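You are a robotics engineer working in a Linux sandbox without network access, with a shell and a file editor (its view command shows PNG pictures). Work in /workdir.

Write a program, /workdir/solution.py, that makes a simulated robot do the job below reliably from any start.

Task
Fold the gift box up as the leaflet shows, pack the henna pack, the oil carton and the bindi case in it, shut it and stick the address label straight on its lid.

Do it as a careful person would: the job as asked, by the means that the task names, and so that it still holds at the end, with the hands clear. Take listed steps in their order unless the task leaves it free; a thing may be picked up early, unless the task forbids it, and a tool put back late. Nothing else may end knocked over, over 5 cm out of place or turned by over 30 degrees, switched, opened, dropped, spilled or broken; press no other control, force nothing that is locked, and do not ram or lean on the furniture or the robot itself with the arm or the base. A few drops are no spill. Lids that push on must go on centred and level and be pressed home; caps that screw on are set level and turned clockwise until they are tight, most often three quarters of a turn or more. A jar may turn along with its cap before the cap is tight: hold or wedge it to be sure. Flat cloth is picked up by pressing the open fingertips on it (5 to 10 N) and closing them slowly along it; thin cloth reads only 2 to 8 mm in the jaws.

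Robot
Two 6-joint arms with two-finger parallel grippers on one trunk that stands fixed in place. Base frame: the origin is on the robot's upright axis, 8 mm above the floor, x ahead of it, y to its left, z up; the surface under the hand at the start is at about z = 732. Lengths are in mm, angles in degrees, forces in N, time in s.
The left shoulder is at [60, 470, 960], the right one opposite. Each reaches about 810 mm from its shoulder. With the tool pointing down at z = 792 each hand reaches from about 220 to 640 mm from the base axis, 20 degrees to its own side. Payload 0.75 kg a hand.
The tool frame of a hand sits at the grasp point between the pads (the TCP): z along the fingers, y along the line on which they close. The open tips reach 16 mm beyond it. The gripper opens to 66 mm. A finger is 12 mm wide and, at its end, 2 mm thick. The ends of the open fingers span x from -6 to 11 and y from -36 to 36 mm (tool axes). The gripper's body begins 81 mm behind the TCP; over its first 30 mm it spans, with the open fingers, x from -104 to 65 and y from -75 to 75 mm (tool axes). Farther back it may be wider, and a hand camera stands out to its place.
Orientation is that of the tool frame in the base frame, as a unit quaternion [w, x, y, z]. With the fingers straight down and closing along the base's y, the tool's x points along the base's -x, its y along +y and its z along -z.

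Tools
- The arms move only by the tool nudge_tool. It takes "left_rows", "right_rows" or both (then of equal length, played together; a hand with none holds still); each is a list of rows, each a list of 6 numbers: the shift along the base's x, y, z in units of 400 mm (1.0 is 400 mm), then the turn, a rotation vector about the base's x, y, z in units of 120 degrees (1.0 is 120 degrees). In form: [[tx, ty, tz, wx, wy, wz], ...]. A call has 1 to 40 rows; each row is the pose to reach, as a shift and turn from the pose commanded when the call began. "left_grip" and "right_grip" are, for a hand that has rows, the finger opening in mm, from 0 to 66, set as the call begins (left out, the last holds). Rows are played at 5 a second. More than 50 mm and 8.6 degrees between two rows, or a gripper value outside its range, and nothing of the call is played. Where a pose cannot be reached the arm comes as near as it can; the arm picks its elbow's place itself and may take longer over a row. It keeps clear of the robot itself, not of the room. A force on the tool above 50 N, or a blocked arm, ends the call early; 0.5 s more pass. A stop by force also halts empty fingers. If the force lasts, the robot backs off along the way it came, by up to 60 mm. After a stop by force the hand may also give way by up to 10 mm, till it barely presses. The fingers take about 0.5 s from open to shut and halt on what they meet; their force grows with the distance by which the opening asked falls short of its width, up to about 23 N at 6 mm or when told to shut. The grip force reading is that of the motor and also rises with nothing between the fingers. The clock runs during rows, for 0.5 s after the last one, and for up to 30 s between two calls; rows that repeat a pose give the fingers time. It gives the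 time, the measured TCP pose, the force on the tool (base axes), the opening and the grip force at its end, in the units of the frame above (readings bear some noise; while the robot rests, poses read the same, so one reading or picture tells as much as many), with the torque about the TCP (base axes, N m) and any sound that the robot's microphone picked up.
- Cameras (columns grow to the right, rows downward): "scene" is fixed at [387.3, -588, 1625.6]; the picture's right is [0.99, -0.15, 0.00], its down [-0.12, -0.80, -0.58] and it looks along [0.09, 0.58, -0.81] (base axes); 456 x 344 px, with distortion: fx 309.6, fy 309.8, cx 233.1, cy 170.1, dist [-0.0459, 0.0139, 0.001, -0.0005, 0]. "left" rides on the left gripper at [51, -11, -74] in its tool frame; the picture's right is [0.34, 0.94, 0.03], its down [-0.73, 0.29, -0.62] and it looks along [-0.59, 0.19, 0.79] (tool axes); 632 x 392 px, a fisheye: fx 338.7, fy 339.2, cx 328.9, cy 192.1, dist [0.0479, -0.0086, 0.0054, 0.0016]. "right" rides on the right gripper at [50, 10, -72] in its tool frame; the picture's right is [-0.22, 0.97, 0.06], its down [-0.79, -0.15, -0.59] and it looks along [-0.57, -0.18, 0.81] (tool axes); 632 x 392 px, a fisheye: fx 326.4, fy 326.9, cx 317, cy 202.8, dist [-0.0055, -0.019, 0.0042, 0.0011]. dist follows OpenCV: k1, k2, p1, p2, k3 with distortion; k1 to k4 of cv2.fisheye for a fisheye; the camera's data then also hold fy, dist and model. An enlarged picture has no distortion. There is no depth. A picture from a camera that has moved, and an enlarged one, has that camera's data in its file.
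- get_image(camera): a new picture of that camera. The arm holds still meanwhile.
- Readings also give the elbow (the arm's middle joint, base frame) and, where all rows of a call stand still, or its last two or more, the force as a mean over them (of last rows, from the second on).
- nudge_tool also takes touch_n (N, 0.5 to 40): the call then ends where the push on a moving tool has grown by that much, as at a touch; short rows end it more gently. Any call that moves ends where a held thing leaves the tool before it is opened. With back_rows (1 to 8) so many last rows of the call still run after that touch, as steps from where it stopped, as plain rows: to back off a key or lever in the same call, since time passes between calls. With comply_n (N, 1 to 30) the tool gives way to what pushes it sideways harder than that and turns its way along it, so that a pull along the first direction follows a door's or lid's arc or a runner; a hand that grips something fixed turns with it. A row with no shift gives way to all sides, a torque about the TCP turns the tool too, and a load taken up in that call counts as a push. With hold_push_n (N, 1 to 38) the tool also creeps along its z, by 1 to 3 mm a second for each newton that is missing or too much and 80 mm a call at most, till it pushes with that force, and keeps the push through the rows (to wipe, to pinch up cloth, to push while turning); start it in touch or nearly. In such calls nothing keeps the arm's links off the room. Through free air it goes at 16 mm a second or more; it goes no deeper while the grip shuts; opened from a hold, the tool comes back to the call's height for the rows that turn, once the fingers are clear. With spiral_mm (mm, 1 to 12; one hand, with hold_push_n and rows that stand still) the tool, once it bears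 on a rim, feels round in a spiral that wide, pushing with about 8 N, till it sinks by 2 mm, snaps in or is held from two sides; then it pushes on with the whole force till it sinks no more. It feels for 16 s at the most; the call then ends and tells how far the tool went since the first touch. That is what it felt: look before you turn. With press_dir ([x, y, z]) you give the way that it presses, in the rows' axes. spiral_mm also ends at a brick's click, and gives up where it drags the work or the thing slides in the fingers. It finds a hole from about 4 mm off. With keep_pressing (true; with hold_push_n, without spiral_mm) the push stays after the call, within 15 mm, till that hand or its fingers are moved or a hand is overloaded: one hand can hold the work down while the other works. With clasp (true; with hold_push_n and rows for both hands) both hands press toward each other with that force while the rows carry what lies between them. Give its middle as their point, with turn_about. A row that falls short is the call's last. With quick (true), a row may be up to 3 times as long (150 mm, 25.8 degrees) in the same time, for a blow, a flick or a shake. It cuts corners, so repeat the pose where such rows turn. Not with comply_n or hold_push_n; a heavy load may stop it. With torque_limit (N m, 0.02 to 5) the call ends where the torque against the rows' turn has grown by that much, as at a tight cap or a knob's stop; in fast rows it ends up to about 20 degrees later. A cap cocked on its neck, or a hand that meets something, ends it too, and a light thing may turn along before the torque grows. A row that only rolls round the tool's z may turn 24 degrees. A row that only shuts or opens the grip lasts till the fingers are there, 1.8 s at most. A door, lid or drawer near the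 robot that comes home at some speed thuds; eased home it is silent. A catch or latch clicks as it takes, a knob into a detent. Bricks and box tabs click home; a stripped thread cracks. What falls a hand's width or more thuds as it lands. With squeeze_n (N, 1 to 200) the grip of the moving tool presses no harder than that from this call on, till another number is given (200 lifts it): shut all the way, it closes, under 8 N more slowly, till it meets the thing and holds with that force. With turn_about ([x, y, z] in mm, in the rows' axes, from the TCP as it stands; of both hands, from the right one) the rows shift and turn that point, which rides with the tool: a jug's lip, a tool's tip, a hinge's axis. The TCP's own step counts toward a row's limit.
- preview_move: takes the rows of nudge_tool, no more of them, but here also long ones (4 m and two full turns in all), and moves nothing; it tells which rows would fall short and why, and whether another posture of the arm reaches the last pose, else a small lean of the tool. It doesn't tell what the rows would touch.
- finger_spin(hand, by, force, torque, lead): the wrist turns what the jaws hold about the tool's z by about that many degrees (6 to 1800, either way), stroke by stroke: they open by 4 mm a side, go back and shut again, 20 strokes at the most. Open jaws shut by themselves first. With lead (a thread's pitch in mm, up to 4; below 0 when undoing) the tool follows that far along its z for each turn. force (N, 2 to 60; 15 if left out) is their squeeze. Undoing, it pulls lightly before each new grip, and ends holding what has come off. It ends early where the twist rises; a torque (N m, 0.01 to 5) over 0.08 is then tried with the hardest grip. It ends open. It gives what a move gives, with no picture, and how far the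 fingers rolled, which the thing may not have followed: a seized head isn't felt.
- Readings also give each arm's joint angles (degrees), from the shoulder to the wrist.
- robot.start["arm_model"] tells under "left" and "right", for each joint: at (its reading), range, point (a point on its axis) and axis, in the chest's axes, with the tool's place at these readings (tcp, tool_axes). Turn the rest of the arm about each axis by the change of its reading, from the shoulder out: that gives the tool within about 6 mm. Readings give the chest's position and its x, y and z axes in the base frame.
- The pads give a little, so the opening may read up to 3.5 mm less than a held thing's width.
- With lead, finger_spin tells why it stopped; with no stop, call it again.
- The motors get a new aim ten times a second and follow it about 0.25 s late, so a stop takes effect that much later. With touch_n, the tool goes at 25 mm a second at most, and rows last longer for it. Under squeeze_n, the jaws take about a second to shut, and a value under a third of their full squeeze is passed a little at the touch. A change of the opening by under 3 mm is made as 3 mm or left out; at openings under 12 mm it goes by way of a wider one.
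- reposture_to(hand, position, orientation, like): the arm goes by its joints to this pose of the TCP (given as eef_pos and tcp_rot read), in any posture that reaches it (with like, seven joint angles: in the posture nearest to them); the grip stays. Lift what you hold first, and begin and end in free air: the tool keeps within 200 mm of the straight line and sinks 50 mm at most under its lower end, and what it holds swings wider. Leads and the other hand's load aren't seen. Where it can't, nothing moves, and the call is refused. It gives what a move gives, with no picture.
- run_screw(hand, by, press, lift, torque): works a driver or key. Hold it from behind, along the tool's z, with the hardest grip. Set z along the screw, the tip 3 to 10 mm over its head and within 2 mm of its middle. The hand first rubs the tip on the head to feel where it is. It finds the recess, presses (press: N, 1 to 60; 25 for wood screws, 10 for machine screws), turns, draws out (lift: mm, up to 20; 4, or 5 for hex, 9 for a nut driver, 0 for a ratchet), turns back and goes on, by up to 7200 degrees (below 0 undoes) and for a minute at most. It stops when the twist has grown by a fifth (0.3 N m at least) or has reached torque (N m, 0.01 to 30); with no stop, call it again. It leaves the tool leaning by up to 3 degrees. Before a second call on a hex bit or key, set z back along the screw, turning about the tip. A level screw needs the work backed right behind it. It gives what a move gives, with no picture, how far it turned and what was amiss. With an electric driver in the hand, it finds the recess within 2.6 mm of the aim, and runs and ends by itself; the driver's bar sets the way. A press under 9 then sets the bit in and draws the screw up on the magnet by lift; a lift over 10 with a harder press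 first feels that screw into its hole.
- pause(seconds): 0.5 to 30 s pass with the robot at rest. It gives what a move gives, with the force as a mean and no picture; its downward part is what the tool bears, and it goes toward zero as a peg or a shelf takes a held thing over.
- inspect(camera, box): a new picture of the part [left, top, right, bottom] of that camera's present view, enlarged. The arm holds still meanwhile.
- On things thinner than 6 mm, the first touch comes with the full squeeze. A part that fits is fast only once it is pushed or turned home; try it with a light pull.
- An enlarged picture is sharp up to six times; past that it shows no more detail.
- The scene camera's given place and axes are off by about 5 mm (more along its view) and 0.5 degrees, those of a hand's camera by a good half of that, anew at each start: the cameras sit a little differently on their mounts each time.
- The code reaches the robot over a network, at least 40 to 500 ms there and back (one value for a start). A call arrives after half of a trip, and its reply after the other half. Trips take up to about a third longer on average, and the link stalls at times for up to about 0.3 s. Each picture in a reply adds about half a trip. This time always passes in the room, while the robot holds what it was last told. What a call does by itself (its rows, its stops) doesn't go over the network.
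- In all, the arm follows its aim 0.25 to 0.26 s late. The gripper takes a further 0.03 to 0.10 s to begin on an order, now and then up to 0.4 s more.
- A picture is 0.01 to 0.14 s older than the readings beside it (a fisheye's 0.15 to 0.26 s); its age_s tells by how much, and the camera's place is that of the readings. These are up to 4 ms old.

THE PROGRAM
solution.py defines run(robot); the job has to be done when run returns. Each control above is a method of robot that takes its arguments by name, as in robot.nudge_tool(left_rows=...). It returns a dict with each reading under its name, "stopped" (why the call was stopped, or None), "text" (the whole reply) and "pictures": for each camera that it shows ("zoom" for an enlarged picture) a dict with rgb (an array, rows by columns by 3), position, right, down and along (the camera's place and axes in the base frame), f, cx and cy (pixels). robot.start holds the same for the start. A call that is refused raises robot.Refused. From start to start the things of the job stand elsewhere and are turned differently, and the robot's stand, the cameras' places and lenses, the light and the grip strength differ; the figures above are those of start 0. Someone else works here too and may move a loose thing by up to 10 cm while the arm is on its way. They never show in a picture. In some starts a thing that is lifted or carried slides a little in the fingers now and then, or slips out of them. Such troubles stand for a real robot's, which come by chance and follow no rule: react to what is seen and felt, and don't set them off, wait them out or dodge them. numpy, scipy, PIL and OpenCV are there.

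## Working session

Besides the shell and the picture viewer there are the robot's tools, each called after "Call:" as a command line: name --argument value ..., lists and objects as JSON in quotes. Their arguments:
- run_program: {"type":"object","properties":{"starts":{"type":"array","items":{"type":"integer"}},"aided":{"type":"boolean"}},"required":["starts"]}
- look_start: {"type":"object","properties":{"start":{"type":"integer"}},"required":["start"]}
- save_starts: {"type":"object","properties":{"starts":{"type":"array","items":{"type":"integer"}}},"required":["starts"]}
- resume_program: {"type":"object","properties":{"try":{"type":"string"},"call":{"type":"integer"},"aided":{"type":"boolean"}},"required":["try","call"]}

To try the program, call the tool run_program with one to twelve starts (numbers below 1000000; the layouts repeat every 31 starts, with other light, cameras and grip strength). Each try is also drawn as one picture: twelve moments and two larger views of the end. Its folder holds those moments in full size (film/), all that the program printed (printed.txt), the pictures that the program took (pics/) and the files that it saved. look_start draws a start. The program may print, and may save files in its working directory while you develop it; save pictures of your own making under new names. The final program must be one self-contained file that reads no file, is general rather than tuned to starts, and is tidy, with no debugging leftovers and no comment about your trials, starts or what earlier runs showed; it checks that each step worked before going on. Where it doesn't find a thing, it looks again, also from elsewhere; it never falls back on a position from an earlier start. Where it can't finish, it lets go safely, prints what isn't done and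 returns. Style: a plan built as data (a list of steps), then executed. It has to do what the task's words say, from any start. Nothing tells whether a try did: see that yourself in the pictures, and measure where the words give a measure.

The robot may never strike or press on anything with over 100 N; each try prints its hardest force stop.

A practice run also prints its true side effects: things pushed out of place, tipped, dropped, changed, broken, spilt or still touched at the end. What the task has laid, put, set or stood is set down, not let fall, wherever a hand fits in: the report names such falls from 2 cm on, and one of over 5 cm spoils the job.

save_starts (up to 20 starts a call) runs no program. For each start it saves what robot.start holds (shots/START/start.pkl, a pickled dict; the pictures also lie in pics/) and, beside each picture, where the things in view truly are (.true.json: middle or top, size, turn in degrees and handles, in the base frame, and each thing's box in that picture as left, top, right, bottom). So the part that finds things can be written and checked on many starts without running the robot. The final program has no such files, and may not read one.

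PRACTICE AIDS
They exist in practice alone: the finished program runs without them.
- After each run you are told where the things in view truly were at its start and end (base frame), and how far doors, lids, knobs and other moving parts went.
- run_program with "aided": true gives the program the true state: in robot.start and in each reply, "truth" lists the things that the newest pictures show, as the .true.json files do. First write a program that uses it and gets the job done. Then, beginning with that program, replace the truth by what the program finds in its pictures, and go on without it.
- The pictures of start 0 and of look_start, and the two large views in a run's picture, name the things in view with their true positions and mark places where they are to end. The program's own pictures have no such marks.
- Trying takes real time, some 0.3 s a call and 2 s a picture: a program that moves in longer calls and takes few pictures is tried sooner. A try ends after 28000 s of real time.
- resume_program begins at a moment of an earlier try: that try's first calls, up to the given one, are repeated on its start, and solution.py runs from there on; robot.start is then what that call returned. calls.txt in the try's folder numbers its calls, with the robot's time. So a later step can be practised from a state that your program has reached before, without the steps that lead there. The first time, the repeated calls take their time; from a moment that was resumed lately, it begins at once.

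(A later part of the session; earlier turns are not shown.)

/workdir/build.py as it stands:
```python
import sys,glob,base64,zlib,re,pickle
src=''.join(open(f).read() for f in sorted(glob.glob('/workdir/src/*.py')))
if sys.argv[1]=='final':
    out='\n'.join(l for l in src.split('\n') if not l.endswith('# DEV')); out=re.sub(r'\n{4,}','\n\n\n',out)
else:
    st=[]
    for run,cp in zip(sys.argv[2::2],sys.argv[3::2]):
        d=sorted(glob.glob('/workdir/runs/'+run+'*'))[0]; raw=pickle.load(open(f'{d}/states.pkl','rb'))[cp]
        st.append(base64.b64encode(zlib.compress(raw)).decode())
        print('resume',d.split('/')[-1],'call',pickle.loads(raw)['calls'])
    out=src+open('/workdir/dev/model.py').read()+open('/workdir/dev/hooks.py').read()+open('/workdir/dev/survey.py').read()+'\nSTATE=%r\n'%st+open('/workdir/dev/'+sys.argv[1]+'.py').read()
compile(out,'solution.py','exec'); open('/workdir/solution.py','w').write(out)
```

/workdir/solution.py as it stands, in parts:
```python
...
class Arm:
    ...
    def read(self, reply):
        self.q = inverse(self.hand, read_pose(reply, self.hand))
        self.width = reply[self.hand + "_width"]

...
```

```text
truly, at the start (base frame, mm): gift box middle [293.0, -26.0, 736.0], turned -83.0 degrees; henna pack middle [431.0, 285.0, 751.0], turned 56.0 degrees; gift box inside top [297.0, -26.0, 737.0], turned -83.0 degrees; oil carton middle [380.0, 329.0, 753.0], turned 7.0 degrees; bindi case middle [370.0, 414.0, 752.0], turned 83.0 degrees; address label middle [292.0, -371.0, 810.0], turned -116.0 degrees; gift board middle [390.0, 351.0, 739.0], turned -149.0 degrees; gift box front wall middle [216.0, -36.0, 736.0], turned to 0.0 degrees (shut 90.0, open 0.0); gift box left inner wall middle [272.0, 146.0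, 736.0], turned to -0.0 degrees (shut 90.0, open 0.0); gift box back wall middle [371.0, -17.0, 736.0], turned to -0.0 degrees (shut 90.0, open 0.0); gift box right outer wall middle [307.0, -140.0, 736.0], turned to -0.0 degrees (shut 90.0, open 0.0); gift box right front ear middle [230.0, -142.0, 736.0], turned to -0.0 degrees (shut 90.0, open 0.0); gift box left back ear middle [356.0, 90.0, 736.0], turned to 0.0 degrees (shut 90.0, open 0.0); gift box left outer wall middle [279.0, 88.0, 736.0], turned to -0.0 degrees (shut 90.0, open 0.0); gift box left lid wing middle [435.0, 88.0, 736.0], turned to 0.0 degrees (shut 90.0, open 0.0); gift box left wall top middle [275.0, 118.0, 736.0], turned to -0.0 degrees (shut 90.0, open 0.0)
truly, at the end (base frame, mm): gift box inside top [379.0, -9.0, 737.0], turned -92.0 degrees; address label middle [377.0, -11.0, 788.0], turned -92.0 degrees; label feeder middle [331.0, -390.0, 772.0], turned -116.0 degrees; gift board middle [390.0, 351.0, 739.0], turned -149.0 degrees; gift box right wall top middle [372.0, -94.0, 789.0], turned to 86.6 degrees (shut 90.0, open 0.0); gift box left wall top middle [378.0, 76.0, 789.0], turned to 94.8 degrees (shut 90.0, open 0.0); gift box right outer wall middle [372.0, -98.0, 763.0], turned to 89.5 degrees (shut 90.0, open 0.0); gift box left outer wall middle [378.0, 79.0, 763.0], turned to 89.5 degrees (shut 90.0, open 0.0); gift box right inner wall middle [372.0, -91.0, 764.0], turned to 92.6 degrees (shut 90.0, open 0.0); gift box right lid wing middle [373.0, -87.0, 767.0], turned to 88.8 degrees (shut 90.0, open 0.0); gift box left inner wall middle [378.0, 72.0, 763.0], turned to 84.4 degrees (shut 90.0, open 0.0); gift box left lid wing middle [379.0, 68.0, 767.0], turned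 to 88.8 degrees (shut 90.0, open 0.0); gift box lid middle [375.0, -9.0, 787.0], turned to 91.5 degrees (shut 90.0, open 0.0)
truly, parts that move: gift box front wall turns from 90 (shut) to 0 (open) degrees: 0 at the start, 0 to 135.7 on the way, 89.3 at the end; gift box left inner wall turns from 90 (shut) to 0 (open) degrees: -0 at the start, -0 to 111.6 on the way, 84.4 at the end; gift box back wall turns from 90 (shut) to 0 (open) degrees: -0 at the start, -0 to 110.4 on the way, 91.2 at the end; gift box right outer wall turns from 90 (shut) to 0 (open) degrees: -0 at the start, -0 to 91.4 on the way, 89.5 at the end; gift box right front ear turns from 90 (shut) to 0 (open) degrees: -0 at the start, -2.5 to 155.3 on the way, 89.4 at the end; gift box left back ear turns from 90 (shut) to 0 (open) degrees: 0 at the start, -5.6 to 153.4 on the way, 89.4 at the end; gift box left outer wall turns from 90 (shut) to 0 (open) degrees: -0 at the start, -0.6 to 90.5 on the way, 89.5 at the end; gift box left lid wing turns from 90 (shut) to 0 (open) degrees: 0 at the start, -22.5 to 147.2 on the way, 88.8 at the end
OK

start 168: the program ran to its end; ended at 1636 s after 727 calls; force stops 0; side effects: none; picture: runs/141_start168/film.png
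truly, at the start (base frame, mm): gift box middle [376.0, -114.0, 750.0], turned -100.0 degrees; henna pack middle [558.0, 292.0, 764.0], turned 127.0 degrees; gift box inside top [379.0, -115.0, 751.0], turned -100.0 degrees; oil carton middle [492.0, 243.0, 767.0], turned -151.0 degrees; bindi case middle [403.0, 224.0, 763.0], turned -34.0 degrees; address label middle [387.0, -433.0, 823.0], turned -126.0 degrees; gift box left inner wall middle [406.0, 57.0, 750.0], turned to -0.0 degrees (shut 90.0, open 0.0); gift box left front ear middle [319.0, 5.0, 750.0], turned to -0.0 degrees (shut 90.0, open 0.0); gift box right front ear middle [281.0, -206.0, 750.0], turned to -0.0 degrees (shut 90.0, open 0.0); gift box left wall top middle [401.0, 28.0, 750.0], turned to -0.0 degrees (shut 90.0, open 0.0); gift box front wall middle [299.0, -100.0, 750.0], turned to 0.0 degrees (shut 90.0, open 0.0); gift box right outer wall middle [355.0, -227.0, 750.0], turned to -0.0 degrees (shut 90.0, open 0.0); gift box left outer wall middle [396.0, -1.0, 750.0], turned to -0.0 degrees (shut 90.0, open 0.0); gift box right wall top middle [350.0, -257.0, 750.0], turned to -0.0 degrees (shut 90.0, open 0.0); gift box right inner wall middle [345.0, -285.0, 750.0], turned to -0.0 degrees (shut 90.0, open 0.0); gift board middle [479.0, 243.0, 752.0], turned -60.0 degrees
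truly, at the end (base frame, mm): gift box middle [377.0, 0.0, 750.0], turned -92.0 degrees; address label middle [378.0, -1.0, 802.0], turned -93.0 degrees; label feeder middle [423.0, -458.0, 786.0], turned -126.0 degrees; gift board middle [479.0, 243.0, 752.0], turned -60.0 degrees; gift box left wall top middle [380.0, 85.0, 803.0], turned to 79.9 degrees (shut 90.0, open 0.0); gift box right wall top middle [374.0, -85.0, 803.0], turned to 89.0 degrees (shut 90.0, open 0.0); gift box left outer wall middle [380.0, 88.0, 776.0], turned to 89.6 degrees (shut 90.0, open 0.0); gift box right outer wall middle [374.0, -89.0, 776.0], turned to 89.5 degrees (shut 90.0, open 0.0); gift box left inner wall middle [380.0, 81.0, 778.0], turned to 99.2 degrees (shut 90.0, open 0.0); gift box right inner wall middle [374.0, -82.0, 777.0], turned to 90.2 degrees (shut 90.0, open 0.0); gift box right lid wing middle [375.0, -78.0, 781.0], turned to 88.8 degrees (shut 90.0, open 0.0); gift box lid middle [378.0, 0.0, 800.0], turned to 91.5 degrees (shut 90.0, open 0.0); gift box front wall middle [325.0, 2.0, 776.0], turned to 89.3 degrees (shut 90.0, open 0.0); gift box tuck flap middle [328.0, 2.0, 775.0], turned to 88.0 degrees (shut 90.0, open 0.0)
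truly, parts that move: gift box left inner wall turns from 90 (shut) to 0 (open) degrees: -0 at the start, -0 to 110.6 on the way, 99.2 at the end; gift box left front ear turns from 90 (shut) to 0 (open) degrees: -0 at the start, -7.8 to 163 on the way, 89.6 at the end; gift box right front ear turns from 90 (shut) to 0 (open) degrees: -0 at the start, -7.8 to 159.9 on the way, 89.4 at the end; gift box left wall top turns from 90 (shut) to 0 (open) degrees: -0 at the start, -0.4 to 98.7 on the way, 79.9 at the end; gift box front wall turns from 90 (shut) to 0 (open) degrees: 0 at the start, 0 to 138.4 on the way, 89.3 at the end; gift box right outer wall turns from 90 (shut) to 0 (open) degrees: -0 at the start, -0 to 91.2 on the way, 89.5 at the end; gift box left outer wall turns from 90 (shut) to 0 (open) degrees: -0 at the start, -0.1 to 90.5 on the way, 89.6 at the end; gift box right wall top turns from 90 (shut) to 0 (open) degrees: -0 at the start, -0 to 98.2 on the way, 89 at the end
OK

start 169: the program ran to its end; ended at 1510 s after 676 calls; force stops 0; side effects: none; picture: runs/141_start169/film.png
truly, at the start (base frame, mm): gift box middle [341.0, -29.0, 750.0], turned -71.0 degrees; henna pack middle [282.0, 467.0, 766.0], turned 71.0 degrees; gift box inside top [345.0, -28.0, 752.0], turned -71.0 degrees; oil carton middle [354.0, 431.0, 768.0], turned -33.0 degrees; bindi case middle [417.0, 366.0, 764.0], turned -45.0 degrees; address label middle [436.0, -293.0, 824.0], turned -54.0 degrees; gift box back wall middle [415.0, -4.0, 750.0], turned to -0.0 degrees (shut 90.0, open 0.0); gift box left outer wall middle [304.0, 80.0, 750.0], turned to -0.0 degrees (shut 90.0, open 0.0); gift box left back ear middle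 [379.0, 97.0, 750.0], turned to 0.0 degrees (shut 90.0, open 0.0); gift box front wall middle [267.0, -54.0, 750.0], turned to 0.0 degrees (shut 90.0, open 0.0); gift box left wall top middle [294.0, 108.0, 750.0], turned to -0.0 degrees (shut 90.0, open 0.0); gift box left front ear middle [234.0, 48.0, 750.0], turned to -0.0 degrees (shut 90.0, open 0.0); gift box lid middle [487.0, 21.0, 750.0], turned to -0.0 degrees (shut 90.0, open 0.0); gift box left inner wall middle [285.0, 135.0, 750.0], turned to -0.0 degrees (shut 90.0, open 0.0); gift box left lid wing middle [457.0, 112.0, 750.0], turned to 0.0 degrees (shut 90.0, open 0.0); gift box right outer wall middle [378.0, -138.0, 750.0], turned to -0.0 degrees (shut 90.0, open 0.0)
truly, at the end (base frame, mm): gift box middle [389.0, 38.0, 750.0], turned -85.0 degrees; address label middle [391.0, 37.0, 803.0], turned -85.0 degrees; gift board middle [358.0, 420.0, 753.0], turned 58.0 degrees; label feeder middle [472.0, -267.0, 786.0], turned -54.0 degrees; gift box left wall top middle [381.0, 123.0, 803.0], turned to 94.7 degrees (shut 90.0, open 0.0); gift box left outer wall middle [381.0, 126.0, 777.0], turned to 89.5 degrees (shut 90.0, open 0.0); gift box left lid wing middle [383.0, 115.0, 782.0], turned to 88.8 degrees (shut 90.0, open 0.0); gift box left inner wall middle [382.0, 119.0, 777.0], turned to 84.5 degrees (shut 90.0, open 0.0); gift box right wall top middle [396.0, -47.0, 803.0], turned to 94.8 degrees (shut 90.0, open 0.0); gift box lid middle [389.0, 38.0, 801.0], turned to 91.5 degrees (shut 90.0, open 0.0); gift box right outer wall middle [396.0, -51.0, 777.0], turned to 89.5 degrees (shut 90.0, open 0.0); gift box right inner wall middle [396.0, -43.0, 777.0], turned to 84.4 degrees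 (shut 90.0, open 0.0); gift box right lid wing middle [396.0, -39.0, 782.0], turned to 88.8 degrees (shut 90.0, open 0.0); gift box front wall middle [337.0, 33.0, 777.0], turned to 89.3 degrees (shut 90.0, open 0.0); gift box tuck flap middle [340.0, 33.0, 776.0], turned to 88.0 degrees (shut 90.0, open 0.0); gift box back wall middle [439.0, 42.0, 777.0], turned to 91.1 degrees (shut 90.0, open 0.0)
truly, parts that move: gift box back wall turns from 90 (shut) to 0 (open) degrees: -0 at the start, -0 to 109 on the way, 91.1 at the end; gift box left outer wall turns from 90 (shut) to 0 (open) degrees: -0 at the start, -0 to 90.5 on the way, 89.5 at the end; gift box left back ear turns from 90 (shut) to 0 (open) degrees: 0 at the start, -1 to 154.1 on the way, 89.4 at the end; gift box front wall turns from 90 (shut) to 0 (open) degrees: 0 at the start, 0 to 136.7 on the way, 89.3 at the end; gift box left wall top turns from 90 (shut) to 0 (open) degrees: -0 at the start, -0 to 99.4 on the way, 94.7 at the end; gift box left front ear turns from 90 (shut) to 0 (open) degrees: -0 at the start, -4.4 to 155.5 on the way, 89.4 at the end; gift box lid turns from 90 (shut) to 0 (open) degrees: -0 at the start, -4.1 to 91.5 on the way, 91.5 at the end; gift box left inner wall turns from 90 (shut) to 0 (open) degrees: -0 at the start, -0 to 111.2 on the way, 84.5 at the end
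OK

start 170: the program ran to its end; ended at 1705 s after 737 calls; force stops 0; side effects: none; picture: runs/141_start170/film.png
truly, at the start (base frame, mm): gift box middle [342.0, -157.0, 739.0], turned -71.0 degrees; henna pack middle [603.0, 229.0, 754.0], turned -87.0 degrees; gift box inside top [346.0, -155.0, 741.0], turned -71.0 degrees; oil carton middle [532.0, 176.0, 758.0], turned -164.0 degrees; bindi case middle [452.0, 160.0, 754.0], turned -164.0 degrees; address label middle [273.0, -430.0, 813.0], turned -88.0 degrees; gift box right back ear middle [450.0, -232.0, 739.0], turned to 0.0 degrees (shut 90.0, open 0.0); gift box right wall top middle [390.0, -293.0, 739.0], turned to -0.0 degrees (shut 90.0, open 0.0); gift box right inner wall middle [400.0, -321.0, 739.0], turned to -0.0 degrees (shut 90.0, open 0.0); gift box right outer wall middle [380.0, -265.0, 739.0], turned to -0.0 degrees (shut 90.0, open 0.0); gift box right lid wing middle [520.0, -196.0, 739.0], turned to 0.0 degrees (shut 90.0, open 0.0); gift box right front ear middle [305.0, -283.0, 739.0], turned to -0.0 degrees (shut 90.0, open 0.0); label feeder middle [316.0, -429.0, 775.0], turned -88.0 degrees; gift box back wall middle [416.0, -131.0, 739.0], turned to -0.0 degrees (shut 90.0, open 0.0); gift box lid middle [488.0, -105.0, 739.0], turned to -0.0 degrees (shut 90.0, open 0.0); gift box front wall middle [269.0, -182.0, 739.0], turned to 0.0 degrees (shut 90.0, open 0.0)
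truly, at the end (base frame, mm): gift box middle [380.0, 0.0, 739.0], turned -91.0 degrees; address label middle [380.0, -3.0, 792.0], turned -91.0 degrees; label feeder middle [316.0, -429.0, 775.0], turned -88.0 degrees; gift box left wall top middle [381.0, 85.0, 792.0], turned to 87.4 degrees (shut 90.0, open 0.0); gift box right wall top middle [379.0, -85.0, 792.0], turned to 94.8 degrees (shut 90.0, open 0.0); gift box left outer wall middle [381.0, 88.0, 766.0], turned to 89.5 degrees (shut 90.0, open 0.0); gift board middle [535.0, 198.0, 742.0], turned -60.0 degrees; gift box right outer wall middle [379.0, -89.0, 766.0], turned to 89.5 degrees (shut 90.0, open 0.0); gift box left inner wall middle [381.0, 81.0, 767.0], turned to 91.8 degrees (shut 90.0, open 0.0); gift box left lid wing middle [382.0, 77.0, 771.0], turned to 88.8 degrees (shut 90.0, open 0.0); gift box right inner wall middle [379.0, -81.0, 766.0], turned to 84.4 degrees (shut 90.0, open 0.0); gift box right lid wing middle [380.0, -78.0, 771.0], turned to 88.8 degrees (shut 90.0, open 0.0); gift box lid middle [381.0, 0.0, 790.0], turned to 91.5 degrees (shut 90.0, open 0.0)
truly, parts that move: gift box right back ear turns from 90 (shut) to 0 (open) degrees: 0 at the start, -1 to 149.8 on the way, 89.4 at the end; gift box right wall top turns from 90 (shut) to 0 (open) degrees: -0 at the start, -0 to 99 on the way, 94.8 at the end; gift box right inner wall turns from 90 (shut) to 0 (open) degrees: -0 at the start, -0 to 113.6 on the way, 84.4 at the end; gift box right outer wall turns from 90 (shut) to 0 (open) degrees: -0 at the start, -0 to 91.4 on the way, 89.5 at the end; gift box right lid wing turns from 90 (shut) to 0 (open) degrees: 0 at the start, -1.1 to 145.2 on the way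, 88.8 at the end; gift box right front ear turns from 90 (shut) to 0 (open) degrees: -0 at the start, -3.5 to 160.9 on the way, 89.4 at the end; gift box back wall turns from 90 (shut) to 0 (open) degrees: -0 at the start, -0 to 109.6 on the way, 91.1 at the end; gift box lid turns from 90 (shut) to 0 (open) degrees: -0 at the start, -3 to 91.5 on the way, 91.5 at the end
OK

start 171: the program ran to its end; ended at 1492 s after 698 calls; force stops 0; side effects: none; picture: runs/141_start171/film.png
truly, at the start (base frame, mm): gift box middle [318.0, -61.0, 746.0], turned -90.0 degrees; henna pack middle [462.0, 166.0, 761.0], turned 98.0 degrees; gift box inside top [322.0, -61.0, 747.0], turned -90.0 degrees; oil carton middle [521.0, 161.0, 763.0], turned 115.0 degrees; bindi case middle [604.0, 165.0, 761.0], turned 171.0 degrees; address label middle [292.0, -421.0, 819.0], turned -111.0 degrees; gift box right back ear middle [395.0, -168.0, 746.0], turned to 0.0 degrees (shut 90.0, open 0.0); gift box right outer wall middle [318.0, -176.0, 746.0], turned to -0.0 degrees (shut 90.0, open 0.0); gift box right wall top middle [318.0, -206.0, 746.0], turned to -0.0 degrees (shut 90.0, open 0.0); gift box right lid wing middle [473.0, -157.0, 746.0], turned to 0.0 degrees (shut 90.0, open 0.0); gift box right inner wall middle [318.0, -235.0, 746.0], turned to -0.0 degrees (shut 90.0, open 0.0); gift box back wall middle [396.0, -61.0, 746.0], turned to -0.0 degrees (shut 90.0, open 0.0); gift box lid middle [473.0, -61.0, 746.0], turned to -0.0 degrees (shut 90.0, open 0.0); gift box right front ear middle [242.0, -168.0, 746.0], turned to -0.0 degrees (shut 90.0, open 0.0); gift box front wall middle [240.0, -61.0, 746.0], turned to 0.0 degrees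 (shut 90.0, open 0.0); gift box tuck flap middle [545.0, -61.0, 746.0], turned to -0.0 degrees (shut 90.0, open 0.0)
truly, at the end (base frame, mm): address label middle [368.0, -20.0, 798.0], turned -99.0 degrees; label feeder middle [333.0, -436.0, 782.0], turned -111.0 degrees; gift box right wall top middle [356.0, -102.0, 799.0], turned to 87.8 degrees (shut 90.0, open 0.0); gift box right outer wall middle [355.0, -105.0, 772.0], turned to 89.5 degrees (shut 90.0, open 0.0); gift box right inner wall middle [357.0, -98.0, 773.0], turned to 91.5 degrees (shut 90.0, open 0.0); gift box right lid wing middle [358.0, -94.0, 777.0], turned to 88.8 degrees (shut 90.0, open 0.0); gift box right front ear middle [327.0, -97.0, 771.0], turned to 89.4 degrees (shut 90.0, open 0.0); gift box left wall top middle [382.0, 67.0, 798.0], turned to 94.8 degrees (shut 90.0, open 0.0); gift box left outer wall middle [383.0, 70.0, 772.0], turned to 89.5 degrees (shut 90.0, open 0.0); gift box left inner wall middle [382.0, 63.0, 772.0], turned to 84.4 degrees (shut 90.0, open 0.0); gift board middle [533.0, 146.0, 748.0], turned 84.0 degrees; gift box lid middle [370.0, -18.0, 796.0], turned to 91.5 degrees (shut 90.0, open 0.0); gift box back wall middle [419.0, -25.0, 772.0], turned to 91.2 degrees (shut 90.0, open 0.0); gift box front wall middle [318.0, -10.0, 772.0], turned to 89.3 degrees (shut 90.0, open 0.0); gift box tuck flap middle [321.0, -10.0, 771.0], turned to 88.0 degrees (shut 90.0, open 0.0)
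truly, parts that move: gift box right back ear turns from 90 (shut) to 0 (open) degrees: 0 at the start, -1.1 to 154.6 on the way, 89.4 at the end; gift box right outer wall turns from 90 (shut) to 0 (open) degrees: -0 at the start, -0 to 91.3 on the way, 89.5 at the end; gift box right wall top turns from 90 (shut) to 0 (open) degrees: -0 at the start, -0 to 98.1 on the way, 87.8 at the end; gift box right lid wing turns from 90 (shut) to 0 (open) degrees: 0 at the start, -1.5 to 147.5 on the way, 88.8 at the end; gift box right inner wall turns from 90 (shut) to 0 (open) degrees: -0 at the start, -0 to 111.2 on the way, 91.5 at the end; gift box back wall turns from 90 (shut) to 0 (open) degrees: -0 at the start, -0 to 112.7 on the way, 91.2 at the end; gift box lid turns from 90 (shut) to 0 (open) degrees: -0 at the start, -3.5 to 91.5 on the way, 91.5 at the end; gift box right front ear turns from 90 (shut) to 0 (open) degrees: -0 at the start, -4.4 to 155.6 on the way, 89.4 at the end
OK

start 172: the program ran to its end; ended at 1488 s after 689 calls; force stops 0; side effects: none; picture: runs/141_start172/film.png
truly, at the start (base frame, mm): gift box middle [400.0, 96.0, 744.0], turned -63.0 degrees; henna pack middle [365.0, 411.0, 760.0], turned -60.0 degrees; gift box inside top [404.0, 98.0, 746.0], turned -63.0 degrees; oil carton middle [421.0, 443.0, 763.0], turned 103.0 degrees; bindi case middle [473.0, 464.0, 759.0], turned -41.0 degrees; address label middle [522.0, -246.0, 818.0], turned -62.0 degrees; gift box front wall middle [331.0, 61.0, 744.0], turned to 0.0 degrees (shut 90.0, open 0.0); gift box right front ear middle [381.0, -34.0, 744.0], turned to -0.0 degrees (shut 90.0, open 0.0); gift box left front ear middle [283.0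, 156.0, 744.0], turned to -0.0 degrees (shut 90.0, open 0.0); gift box right outer wall middle [453.0, -6.0, 744.0], turned to -0.0 degrees (shut 90.0, open 0.0); gift box left outer wall middle [347.0, 198.0, 744.0], turned to -0.0 degrees (shut 90.0, open 0.0); gift box right wall top middle [466.0, -33.0, 744.0], turned to -0.0 degrees (shut 90.0, open 0.0); gift box left wall top middle [334.0, 225.0, 744.0], turned to -0.0 degrees (shut 90.0, open 0.0); gift box back wall middle [470.0, 132.0, 744.0], turned to -0.0 degrees (shut 90.0, open 0.0); gift box right inner wall middle [480.0, -58.0, 744.0], turned to -0.0 degrees (shut 90.0, open 0.0); gift box left inner wall middle [321.0, 251.0, 744.0], turned to -0.0 degrees (shut 90.0, open 0.0)
truly, at the end (base frame, mm): gift box middle [384.0, -1.0, 744.0], turned -92.0 degrees; address label middle [387.0, -4.0, 797.0], turned -92.0 degrees; gift board middle [420.0, 437.0, 747.0], turned 115.0 degrees; gift box left wall top middle [387.0, 84.0, 798.0], turned to 84.1 degrees (shut 90.0, open 0.0); label feeder middle [561.0, -226.0, 780.0], turned -62.0 degrees; gift box right wall top middle [381.0, -87.0, 797.0], turned to 94.5 degrees (shut 90.0, open 0.0); gift box left outer wall middle [387.0, 87.0, 771.0], turned to 89.5 degrees (shut 90.0, open 0.0); gift box right outer wall middle [381.0, -90.0, 771.0], turned to 89.5 degrees (shut 90.0, open 0.0); gift box left inner wall middle [387.0, 80.0, 772.0], turned to 95.1 degrees (shut 90.0, open 0.0); gift box left lid wing middle [387.0, 76.0, 776.0], turned to 88.8 degrees (shut 90.0, open 0.0); gift box right inner wall middle [381.0, -83.0, 771.0], turned to 84.7 degrees (shut 90.0, open 0.0); gift box right lid wing middle [382.0, -79.0, 776.0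], turned to 88.8 degrees (shut 90.0, open 0.0); gift box lid middle [385.0, -1.0, 795.0], turned to 91.5 degrees (shut 90.0, open 0.0); gift box front wall middle [332.0, 0.0, 770.0], turned to 89.3 degrees (shut 90.0, open 0.0); gift box tuck flap middle [335.0, 0.0, 770.0], turned to 88.0 degrees (shut 90.0, open 0.0)
truly, parts that move: gift box front wall turns from 90 (shut) to 0 (open) degrees: 0 at the start, 0 to 138.7 on the way, 89.3 at the end; gift box right front ear turns from 90 (shut) to 0 (open) degrees: -0 at the start, -8.4 to 161.9 on the way, 89.8 at the end; gift box left front ear turns from 90 (shut) to 0 (open) degrees: -0 at the start, -8.4 to 155.2 on the way, 89.4 at the end; gift box right outer wall turns from 90 (shut) to 0 (open) degrees: -0 at the start, -1.2 to 92.1 on the way, 89.5 at the end; gift box left outer wall turns from 90 (shut) to 0 (open) degrees: -0 at the start, -0.1 to 90.5 on the way, 89.5 at the end; gift box right wall top turns from 90 (shut) to 0 (open) degrees: -0 at the start, -0.6 to 98.5 on the way, 94.5 at the end; gift box left wall top turns from 90 (shut) to 0 (open) degrees: -0 at the start, -0.3 to 99.1 on the way, 84.1 at the end; gift box back wall turns from 90 (shut) to 0 (open) degrees: -0 at the start, -0 to 109.1 on the way, 91.2 at the end
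OK

start 173: the program ran to its end; ended at 1593 s after 707 calls; force stops 0; side effects: none; picture: runs/141_start173/film.png
truly, at the start (base frame, mm): gift box middle [299.0, 14.0, 740.0], turned -89.0 degrees; henna pack middle [297.0, 433.0, 755.0], turned 36.0 degrees; gift box inside top [303.0, 14.0, 742.0], turned -89.0 degrees; oil carton middle [356.0, 362.0, 758.0], turned 63.0 degrees; bindi case middle [405.0, 316.0, 754.0], turned 154.0 degrees; address label middle [413.0, -299.0, 814.0], turned -68.0 degrees; gift box right back ear middle [376.0, -92.0, 740.0], turned to 0.0 degrees (shut 90.0, open 0.0); gift box back wall middle [377.0, 15.0, 740.0], turned to -0.0 degrees (shut 90.0, open 0.0); gift box right outer wall middle [300.0, -101.0, 740.0], turned to -0.0 degrees (shut 90.0, open 0.0); gift box right wall top middle [300.0, -131.0, 740.0], turned to -0.0 degrees (shut 90.0, open 0.0); gift box right lid wing middle [455.0, -80.0, 740.0], turned to 0.0 degrees (shut 90.0, open 0.0); gift box lid middle [453.0, 16.0, 740.0], turned to -0.0 degrees (shut 90.0, open 0.0); gift box right inner wall middle [300.0, -160.0, 740.0], turned to 0.0 degrees (shut 90.0, open 0.0); gift box right front ear middle [223.0, -94.0, 740.0], turned to -0.0 degrees (shut 90.0, open 0.0); gift box front wall middle [221.0, 14.0, 740.0], turned to 0.0 degrees (shut 90.0, open 0.0); gift box left back ear middle [374.0, 122.0, 740.0], turned to 0.0 degrees (shut 90.0, open 0.0)
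truly, at the end (base frame, mm): address label middle [384.0, 2.0, 793.0], turned -91.0 degrees; gift board middle [345.0, 369.0, 743.0], turned 42.0 degrees; label feeder middle [453.0, -286.0, 776.0], turned -67.0 degrees; gift box left wall top middle [384.0, 90.0, 793.0], turned to 94.8 degrees (shut 90.0, open 0.0); gift box right wall top middle [380.0, -80.0, 794.0], turned to 87.2 degrees (shut 90.0, open 0.0); gift box left front ear middle [354.0, 91.0, 766.0], turned to 89.4 degrees (shut 90.0, open 0.0); gift box left outer wall middle [384.0, 94.0, 767.0], turned to 89.5 degrees (shut 90.0, open 0.0); gift box right outer wall middle [380.0, -83.0, 767.0], turned to 89.5 degrees (shut 90.0, open 0.0); gift box left inner wall middle [384.0, 86.0, 767.0], turned to 84.4 degrees (shut 90.0, open 0.0); gift box right inner wall middle [381.0, -76.0, 768.0], turned to 92.0 degrees (shut 90.0, open 0.0); gift box right lid wing middle [381.0, -72.0, 772.0], turned to 88.8 degrees (shut 90.0, open 0.0); gift box lid middle [383.0, 5.0, 791.0], turned to 91.5 degrees (shut 90.0, open 0.0)
truly, parts that move: gift box right back ear turns from 90 (shut) to 0 (open) degrees: 0 at the start, -4.2 to 150.4 on the way, 89.4 at the end; gift box back wall turns from 90 (shut) to 0 (open) degrees: -0 at the start, -0 to 107.9 on the way, 91.1 at the end; gift box right outer wall turns from 90 (shut) to 0 (open) degrees: -0 at the start, -0.3 to 91.8 on the way, 89.5 at the end; gift box right wall top turns from 90 (shut) to 0 (open) degrees: -0 at the start, -0.8 to 98.9 on the way, 87.2 at the end; gift box right lid wing turns from 90 (shut) to 0 (open) degrees: 0 at the start, -12.4 to 145.1 on the way, 88.8 at the end; gift box lid turns from 90 (shut) to 0 (open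) degrees: -0 at the start, -2.7 to 91.5 on the way, 91.5 at the end; gift box right inner wall turns from 90 (shut) to 0 (open) degrees: 0 at the start, -0.7 to 111.8 on the way, 92 at the end; gift box right front ear turns from 90 (shut) to 0 (open) degrees: -0 at the start, -3.2 to 161.1 on the way, 89.4 at the end
OK

start 174: the program ran to its end; ended at 1664 s after 739 calls; force stops 0; side effects: none; picture: runs/141_start174/film.png
truly, at the start (base frame, mm): gift box middle [324.0, -14.0, 744.0], turned -90.0 degrees; henna pack middle [424.0, 311.0, 759.0], turned -28.0 degrees; gift box inside top [328.0, -14.0, 746.0], turned -90.0 degrees; oil carton middle [490.0, 350.0, 761.0], turned 65.0 degrees; bindi case middle [550.0, 411.0, 758.0], turned -161.0 degrees; address label middle [443.0, -379.0, 818.0], turned -67.0 degrees; gift box back wall middle [402.0, -13.0, 744.0], turned to -0.0 degrees (shut 90.0, open 0.0); gift box right outer wall middle [325.0, -129.0, 744.0], turned to -0.0 degrees (shut 90.0, open 0.0); gift box right back ear middle [402.0, -121.0, 744.0], turned to 0.0 degrees (shut 90.0, open 0.0); gift box front wall middle [246.0, -14.0, 744.0], turned to 0.0 degrees (shut 90.0, open 0.0); gift box right wall top middle [325.0, -159.0, 744.0], turned to -0.0 degrees (shut 90.0, open 0.0); gift box right front ear middle [248.0, -122.0, 744.0], turned to -0.0 degrees (shut 90.0, open 0.0); gift box right inner wall middle [325.0, -188.0, 744.0], turned to 0.0 degrees (shut 90.0, open 0.0); gift box lid middle [479.0, -13.0, 744.0], turned to -0.0 degrees (shut 90.0, open 0.0); gift box right lid wing middle [480.0, -109.0, 744.0], turned to 0.0 degrees (shut 90.0, open 0.0); gift box left outer wall middle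 [323.0, 101.0, 744.0], turned to -0.0 degrees (shut 90.0, open 0.0)
truly, at the end (base frame, mm): gift box middle [377.0, -3.0, 744.0], turned -90.0 degrees; address label middle [381.0, -5.0, 797.0], turned -90.0 degrees; label feeder middle [483.0, -362.0, 780.0], turned -67.0 degrees; gift board middle [500.0, 348.0, 747.0], turned 128.0 degrees; gift box right wall top middle [377.0, -88.0, 798.0], turned to 86.7 degrees (shut 90.0, open 0.0); gift box left wall top middle [377.0, 82.0, 797.0], turned to 94.9 degrees (shut 90.0, open 0.0); gift box left outer wall middle [377.0, 86.0, 771.0], turned to 89.5 degrees (shut 90.0, open 0.0); gift box right outer wall middle [377.0, -92.0, 771.0], turned to 89.5 degrees (shut 90.0, open 0.0); gift box right inner wall middle [377.0, -84.0, 772.0], turned to 92.5 degrees (shut 90.0, open 0.0); gift box left inner wall middle [377.0, 78.0, 771.0], turned to 84.3 degrees (shut 90.0, open 0.0); gift box right lid wing middle [378.0, -80.0, 776.0], turned to 88.8 degrees (shut 90.0, open 0.0); gift box lid middle [378.0, -3.0, 795.0], turned to 91.5 degrees (shut 90.0, open 0.0)
truly, parts that move: gift box back wall turns from 90 (shut) to 0 (open) degrees: -0 at the start, -0 to 109.8 on the way, 91.2 at the end; gift box right outer wall turns from 90 (shut) to 0 (open) degrees: -0 at the start, -0.3 to 91.5 on the way, 89.5 at the end; gift box right back ear turns from 90 (shut) to 0 (open) degrees: 0 at the start, -1 to 154.7 on the way, 89.4 at the end; gift box front wall turns from 90 (shut) to 0 (open) degrees: 0 at the start, 0 to 137.6 on the way, 89.3 at the end; gift box right wall top turns from 90 (shut) to 0 (open) degrees: -0 at the start, -0.1 to 98.3 on the way, 86.7 at the end; gift box right front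 ear turns from 90 (shut) to 0 (open) degrees: -0 at the start, -6.2 to 158.1 on the way, 89.4 at the end; gift box right inner wall turns from 90 (shut) to 0 (open) degrees: 0 at the start, -0.1 to 111.2 on the way, 92.5 at the end; gift box lid turns from 90 (shut) to 0 (open) degrees: -0 at the start, -2.4 to 91.5 on the way, 91.5 at the end
OK

start 175: the program ran to its end; ended at 1648 s after 758 calls; force stops 0; side effects: none; picture: runs/141_start175/film.png
truly, at the start (base frame, mm): gift box middle [283.0, -69.0, 744.0], turned -95.0 degrees; henna pack middle [511.0, 348.0, 759.0], turned -165.0 degrees; gift box inside top [287.0, -70.0, 745.0], turned -95.0 degrees; oil carton middle [526.0, 270.0, 761.0], turned -113.0 degrees; bindi case middle [558.0, 212.0, 759.0], turned 26.0 degrees; address label middle [262.0, -412.0, 817.0], turned -79.0 degrees; gift box back wall middle [361.0, -77.0, 744.0], turned to -0.0 degrees (shut 90.0, open 0.0); gift box right back ear middle [349.0, -183.0, 744.0], turned to 0.0 degrees (shut 90.0, open 0.0); gift box right outer wall middle [272.0, -184.0, 744.0], turned to -0.0 degrees (shut 90.0, open 0.0); gift box lid middle [437.0, -83.0, 744.0], turned to -0.0 degrees (shut 90.0, open 0.0); gift box right lid wing middle [429.0, -179.0, 744.0], turned to 0.0 degrees (shut 90.0, open 0.0); gift box right wall top middle [270.0, -214.0, 744.0], turned to -0.0 degrees (shut 90.0, open 0.0); gift box front wall middle [205.0, -62.0, 744.0], turned to 0.0 degrees (shut 90.0, open 0.0); gift box left back ear middle [369.0, 30.0, 744.0], turned to 0.0 degrees (shut 90.0, open 0.0); gift box right front ear middle [197.0, -169.0, 744.0], turned to -0.0 degrees (shut 90.0, open 0.0); gift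 box left outer wall middle [293.0, 45.0, 744.0], turned to -0.0 degrees (shut 90.0, open 0.0)
truly, at the end (base frame, mm): address label middle [381.0, 0.0, 796.0], turned -93.0 degrees; label feeder middle [339.0, -392.0, 780.0], turned -68.0 degrees; gift board middle [539.0, 264.0, 746.0], turned 5.0 degrees; gift box right wall top middle [375.0, -85.0, 796.0], turned to 94.7 degrees (shut 90.0, open 0.0); gift box left wall top middle [384.0, 85.0, 797.0], turned to 92.1 degrees (shut 90.0, open 0.0); gift box right outer wall middle [375.0, -89.0, 770.0], turned to 89.5 degrees (shut 90.0, open 0.0); gift box left outer wall middle [384.0, 88.0, 770.0], turned to 89.5 degrees (shut 90.0, open 0.0); gift box right front ear middle [346.0, -84.0, 769.0], turned to 89.4 degrees (shut 90.0, open 0.0); gift box right inner wall middle [376.0, -81.0, 770.0], turned to 84.5 degrees (shut 90.0, open 0.0); gift box right lid wing middle [377.0, -77.0, 775.0], turned to 88.8 degrees (shut 90.0, open 0.0); gift box left inner wall middle [384.0, 81.0, 771.0], turned to 87.2 degrees (shut 90.0, open 0.0); gift box left lid wing middle [384.0, 77.0, 775.0], turned to 88.8 degrees (shut 90.0, open 0.0); gift box lid middle [380.0, 0.0, 794.0], turned to 91.5 degrees (shut 90.0, open 0.0); gift box front wall middle [328.0, 2.0, 770.0], turned to 89.3 degrees (shut 90.0, open 0.0)
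truly, parts that move: gift box back wall turns from 90 (shut) to 0 (open) degrees: -0 at the start, -0 to 109.5 on the way, 91.2 at the end; gift box right back ear turns from 90 (shut) to 0 (open) degrees: 0 at the start, -1 to 151 on the way, 89.4 at the end; gift box right outer wall turns from 90 (shut) to 0 (open) degrees: -0 at the start, -0 to 91.9 on the way, 89.5 at the end; gift box lid turns from 90 (shut) to 0 (open) degrees: -0 at the start, -3.5 to 91.5 on the way, 91.5 at the end; gift box right lid wing turns from 90 (shut) to 0 (open) degrees: 0 at the start, -0.9 to 146.9 on the way, 88.8 at the end; gift box right wall top turns from 90 (shut) to 0 (open) degrees: -0 at the start, -0 to 95.5 on the way, 94.7 at the end; gift box front wall turns from 90 (shut) to 0 (open) degrees: 0 at the start, 0 to 137.4 on the way, 89.3 at the end; gift box left back ear turns from 90 (shut) to 0 (open) degrees: 0 at the start, -5.5 to 149.5 on the way, 89.4 at the end
OK
```

```bash
cd /workdir; for d in runs/141_start*; do echo $d; grep GIFTS $d/log.txt | cut -c9-170 | uniq; grep -E "TROUBLE|CHECK FAILED|^Failed|crack|solution.Failed" $d/log.txt | cut -c1-140; grep "  hover" $d/log.txt | tr '\n' ' ' | tr -s ' ' | cut -c1-330; echo; done
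```

```text
runs/141_start159
seen end 68 back 11 oil x[-16.  10.] y[-69.   6.] t0 hen x[19. 50.] y[-62.  64.] t0 bin x[-32.  15.] y[22. 59.] t0 [369.7   7.7] 0.3
seen end 77 back 8 oil x[-18.   8.] y[-79.  -4.] t0 hen x[19. 50.] y[-62.  64.] t0 bin x[-32.  15.] y[22. 59.] t0 [369.7   6.7] 0.3
seen end 62 back 8 oil x[-19.   7.] y[-64.  12.] t0 hen x[18. 50.] y[-62.  64.] t0 bin x[-32.  16.] y[21. 59.] t0 [368.   4.] 0.0
CHECK FAILED make room to fold
 hover [ 0.01 -0.9 -0. ] [-2.36 -2.36 0. ] 0.7083333333333334 hover [-0.72 -2.77 -0. ] [ 0. 0. -0.] 0.8805970149253731 hover [ 0.38 -0.87 -0. ] [0. 0. 0.] 0.9710144927536232 

runs/141_start160
seen end 69 back 11 oil x[-15.   9.] y[-69.   2.] t0 hen x[20. 50.] y[-58.  67.] t0 bin x[-30.  20.] y[18. 58.] t0 [378.3  -0.3] -1.0
seen end 69 back 10 oil x[-15.   9.] y[-69.   2.] t0 hen x[20. 50.] y[-58.  67.] t0 bin x[-30.  20.] y[18. 58.] t0 [378.3  -0.3] -1.0
CHECK FAILED bend the tuck flap
 hover [-0.15 -0.36 0. ] [0. 2.35 0. ] 0.43478260869565216 hover [ 0.06 -0.99 -0. ] [0. 0. 0.] 0.8208955223880597 hover [ 0.43 -0.11 0. ] [0. 0. 0.] 0.7948717948717948 

runs/141_start161
seen end 70 back 8 oil x[-16.   8.] y[-69.   1.] t0 hen x[16. 50.] y[-62.  64.] t0 bin x[-33.  17.] y[20. 61.] t0 [371.   -7.7] -1.2
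 hover [ 0.83 -0.29 0. ] [0. 0. 0.] 0.9473684210526315 hover [1.01 1.25 0. ] [ 0. 0. -0.] 0.9857142857142858 hover [ 0.93 -0.78 -0. ] [ 0. 0. -0.] 1.0 

runs/141_start167
seen end 72 back 12 oil x[-16.  10.] y[-71.   5.] t0 hen x[19. 49.] y[-66.  59.] t0 bin x[-30.  18.] y[20. 59.] t0 [371.    1.3] 0.0
seen end 79 back 13 oil x[-15.  11.] y[-79.  -3.] t0 hen x[19. 49.] y[-67.  58.] t0 bin x[-30.  18.] y[19. 58.] t0 [371.    1.3] 0.0
seen end 62 back 16 oil x[-12.  14.] y[-62.  14.] t0 hen x[18. 49.] y[-66.  59.] t0 bin x[-29.  18.] y[21. 59.] t0 [370.3  -0.7] -0.3
CHECK FAILED make room to fold
CHECK FAILED raise the front wall
 hover [-0.42 0.32 0. ] [0. 0. 0.] 0.5138888888888888 hover [ 0.34 -1.02 -0. ] [0. 0. 0.] 0.8028169014084507 hover [-0. -0.9 -0. ] [2.49 0. 0. ] 0.9135802469135802 

runs/141_start168
seen end 67 back 12 oil x[-15.  10.] y[-68.   5.] t0 hen x[16. 50.] y[-65.  61.] t0 bin x[-38.  15.] y[20. 63.] t0 [374.    2.3] -0.7
CHECK FAILED raise the front wall
 hover [ 2.3 1.95 -0. ] [2.35 0. 0. ] 0.4605263157894737 hover [-0.18 -0.74 -0. ] [0. 0. 0.] 0.8082191780821918 hover [-0.78 -0.18 -0. ] [-2.54 0. -0. ] 0.9080459770114943 

runs/141_start169
seen end 71 back 13 oil x[-13.  13.] y[-71.   2.] t0 hen x[19. 50.] y[-57.  68.] t0 bin x[-34.  17.] y[19. 60.] t0 [386.   38.3] 5.1
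seen end 71 back 12 oil x[-13.  13.] y[-71.   2.] t0 hen x[19. 50.] y[-57.  68.] t0 bin x[-34.  17.] y[19. 60.] t0 [386.   38.3] 5.1
 hover [0.43 0.04 0. ] [0. 0. 0.] 0.44594594594594594 hover [ 0.68 -0.19 -0. ] [0. 0. 0.] 0.7205882352941176 hover [ 0.36 0.13 -0. ] [0. 0. 0.] 0.9883720930232558 

runs/141_start170
seen end 66 back 9 oil x[-17.   7.] y[-67.   2.] t0 hen x[14. 50.] y[-65.  62.] t0 bin x[-38.  14.] y[22. 63.] t0 [376.   -2.3] 0.0
seen end 66 back 10 oil x[-17.   7.] y[-67.   2.] t0 hen x[14. 50.] y[-65.  62.] t0 bin x[-38.  14.] y[22. 63.] t0 [376.   -2.3] 0.0
CHECK FAILED make room to fold
CHECK FAILED crease the lid's other wing
 hover [0.06 0.15 0. ] [0. 0. 0.] 0.717948717948718 hover [ 0.52 -1.45 -0. ] [ 0. -2.3 -0. ] 0.918918918918919 hover [ 0.07 0.07 -0. ] [0. 0. 0.] 1.0 

runs/141_start171
seen end 68 back 10 oil x[-15.  11.] y[-69.   3.] t0 hen x[20. 51.] y[-62.  63.] t0 bin x[-31.  21.] y[18. 60.] t0 [365.  -16.3] -8.5
seen end 67 back 10 oil x[-15.  11.] y[-69.   3.] t0 hen x[20. 51.] y[-62.  63.] t0 bin x[-31.  21.] y[18. 60.] t0 [365.  -16.3] -8.5
 hover [-0.38 1.46 0. ] [0. 0. 0.] 0.75 hover [ 0.63 -0.32 -0. ] [0. 2.29 0. ] 0.8382352941176471 hover [2.46 0.31 0. ] [2.51 0. 0. ] 0.5569620253164557 

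runs/141_start172
seen end 67 back 14 oil x[-12.  13.] y[-68.   2.] t0 hen x[16. 50.] y[-65.  61.] t0 bin x[-34.  13.] y[21. 58.] t0 [375.   -3.3] -0.7
seen end 68 back 14 oil x[-12.  13.] y[-68.   2.] t0 hen x[16. 50.] y[-65.  61.] t0 bin x[-34.  13.] y[21. 58.] t0 [375.   -3.3] -0.7
 hover [-2.09 1.46 0. ] [0. 0. 0.] 0.49295774647887325 hover [-0.42 -2.38 0. ] [0. 2.26 0. ] 0.47761194029850745 hover [ 0.06 -0.14 -0. ] [0. 0. 0.] 1.0 

runs/141_start173
seen end 68 back 13 oil x[-15.  10.] y[-68.   1.] t0 hen x[16. 50.] y[-57.  69.] t0 bin x[-37.  13.] y[21. 60.] t0 [375.    1.7] 1.2
 hover [ 1.28 -2.06 0. ] [ 0. -2.39 0. ] 0.6794871794871795 hover [ 0.26 -2.65 -0. ] [ 0. 0. -0.] 0.6164383561643836 hover [ 1.4 -1.34 0. ] [ 0. 0. -0.] 1.0 

runs/141_start174
seen end 64 back 5 oil x[-15.   7.] y[-64.   1.] t0 hen x[15. 47.] y[-65.  60.] t0 bin x[-36.  16.] y[17. 60.] t0 [371.   -2.7] 0.0
seen end 64 back 6 oil x[-15.   7.] y[-64.   1.] t0 hen x[15. 47.] y[-65.  60.] t0 bin x[-36.  16.] y[17. 60.] t0 [371.   -2.7] 0.0
CHECK FAILED make room to fold
CHECK FAILED peel the label off its feeder
 hover [ 0.1 0.26 -0. ] [0. 0. 0.] 0.6883116883116883 hover [-0.85 -2.29 -0. ] [0. 0. 0.] 0.8 hover [ 0.39 -0.5 0. ] [0. 0. 0.] 1.0 

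runs/141_start175
seen end 64 back 9 oil x[-17.   8.] y[-63.   6.] t0 hen x[18. 49.] y[-61.  64.] t0 bin x[-35.  18.] y[21. 64.] t0 [373.7  -0.7] -0.3
seen end 64 back 8 oil x[-17.   8.] y[-63.   6.] t0 hen x[18. 49.] y[-61.  64.] t0 bin x[-35.  18.] y[21. 64.] t0 [373.7  -0.7] -0.3
CHECK FAILED make room to fold
CHECK FAILED make room to fold
 hover [-0.14 0.49 0. ] [0. 0. 0.] 0.40540540540540543 hover [-0.91 0.03 -0. ] [0. 0. 0.] 0.6666666666666666 hover [1.64 0.53 0. ] [0. 0. 0.] 0.7191011235955056 
```

```bash
cd /workdir && python3 build.py final && wc solution.py && awk 'length>140{print FILENAME": "FNR}' solution.py; python3 - <<'E'
import ast,re,collections
s=open('/workdir/solution.py').read(); t=ast.parse(s)
words=collections.Counter(re.findall(r'[A-Za-z_]\w*',s))
names=set()
for n in ast.walk(t):
    if isinstance(n,(ast.FunctionDef,ast.ClassDef)): names.add(n.name)
    elif isinstance(n,ast.Name) and isinstance(n.ctx,ast.Store): names.add(n.id)
    elif isinstance(n,ast.Attribute) and isinstance(n.ctx,ast.Store): names.add(n.attr)
    elif isinstance(n,ast.alias): names.add((n.asname or n.name).split('.')[0])
print('once',[n for n in names if words[n]<2])
for f in ast.walk(t):
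    if isinstance(f,ast.FunctionDef):
        st={n.id for n in ast.walk(f) if isinstance(n,ast.Name) and isinstance(n.ctx,ast.Store)}|{a.arg for a in f.args.args}
        ld={n.id for n in ast.walk(f) if isinstance(n,ast.Name) and isinstance(n.ctx,ast.Load)}
        u=st-ld-{'_','self'}
        if u: print(f.name,u)
E
grep -n -i -E "log\(|DEV|open\(|truth|trial|earlier|start [0-9]|imwrite|pickle" solution.py; grep -n "#" solution.py | cut -c1-150
```

```text
  2005  12628 103456 solution.py
once []
461:        pink = np.log(self.smooth() + 12) @ np.float32([0.3, -1, 0.7])
468:        tint = np.log(self.smooth() + 12) @ np.float32([[1, 0], [-1, -1], [0, 1]])
753:    levels = np.log(view.smooth() + 12)
770:    levels = np.where(view.fingers, np.nan, np.moveaxis(np.log(view.smooth() + 12), -1, 0))
29:# ---------------------------------------------------------------- geometry
106:# ---------------------------------------------------------------- arm kinematics
168:# ---------------------------------------------------------------- motion
170:# Boxes round the fingers, the rail, the camera, its mount and the wrist, in the fingertips' frame.
395:# ---------------------------------------------------------------- pictures
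543:# ---------------------------------------------------------------- the flat blank
596:# ---------------------------------------------------------------- the box as hinged panels
742:# ---------------------------------------------------------------- the gifts, their board and the label
856:# ---------------------------------------------------------------- calibration
859:# Bearing from the shoulder, lean along it, lean across it, roll, and the camera's distance from the blank.
946:# ---------------------------------------------------------------- what each stage asks of the box's place
948:# In the box's frame: the outlines that must clear the gift board and the taller label feeder, the points that must lie
949:# on the table, and the farthest place of a wrist (of the nearer hand, if none is named). Then the box's x and y ranges.
951:TABLE_SLANT = 14  # the most by which the table's edge, which the blank clears at first, is taken to run askew
963:# ---------------------------------------------------------------- moves in the box's frame
969:KEPT_SHARE = 0.6  # of the angle at which a crease was held
971:WING_FACE = 75.5  # from the box's middle
1111:    # ------------------------------------------------------------ looking
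1208:    # ------------------------------------------------------------ making room
1302:    # ------------------------------------------------------------ folding
1578:    # ------------------------------------------------------------ packing
1730:    # ------------------------------------------------------------ shutting
1828:    # ------------------------------------------------------------ the label
1919:# ---------------------------------------------------------------- the plan
```

```bash
cd /workdir && cp solution.py dev/solution_142.py; sed -n 1,28p solution.py
```

```text
"""Fold a roll-end gift box, pack three gifts in it, shut it and label its lid.

Lengths are in mm and angles in degrees. A pose is a pair (position, rotation matrix).
The box frame has its origin on the table under the middle of the box's floor,
x from the front wall to the back wall, y to the left and z up.
"""
import collections
import contextlib
import copy
import functools
import itertools
import re

import cv2
import numpy as np
from scipy import ndimage as ndi
from scipy.optimize import least_squares
from scipy.spatial.transform import Rotation

HANDS = ("left", "right")
SIDE = {"left": 1.0, "right": -1.0}
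OTHER = {"left": "right", "right": "left"}


class Failed(Exception):
    """A step did not work and cannot be mended."""
```

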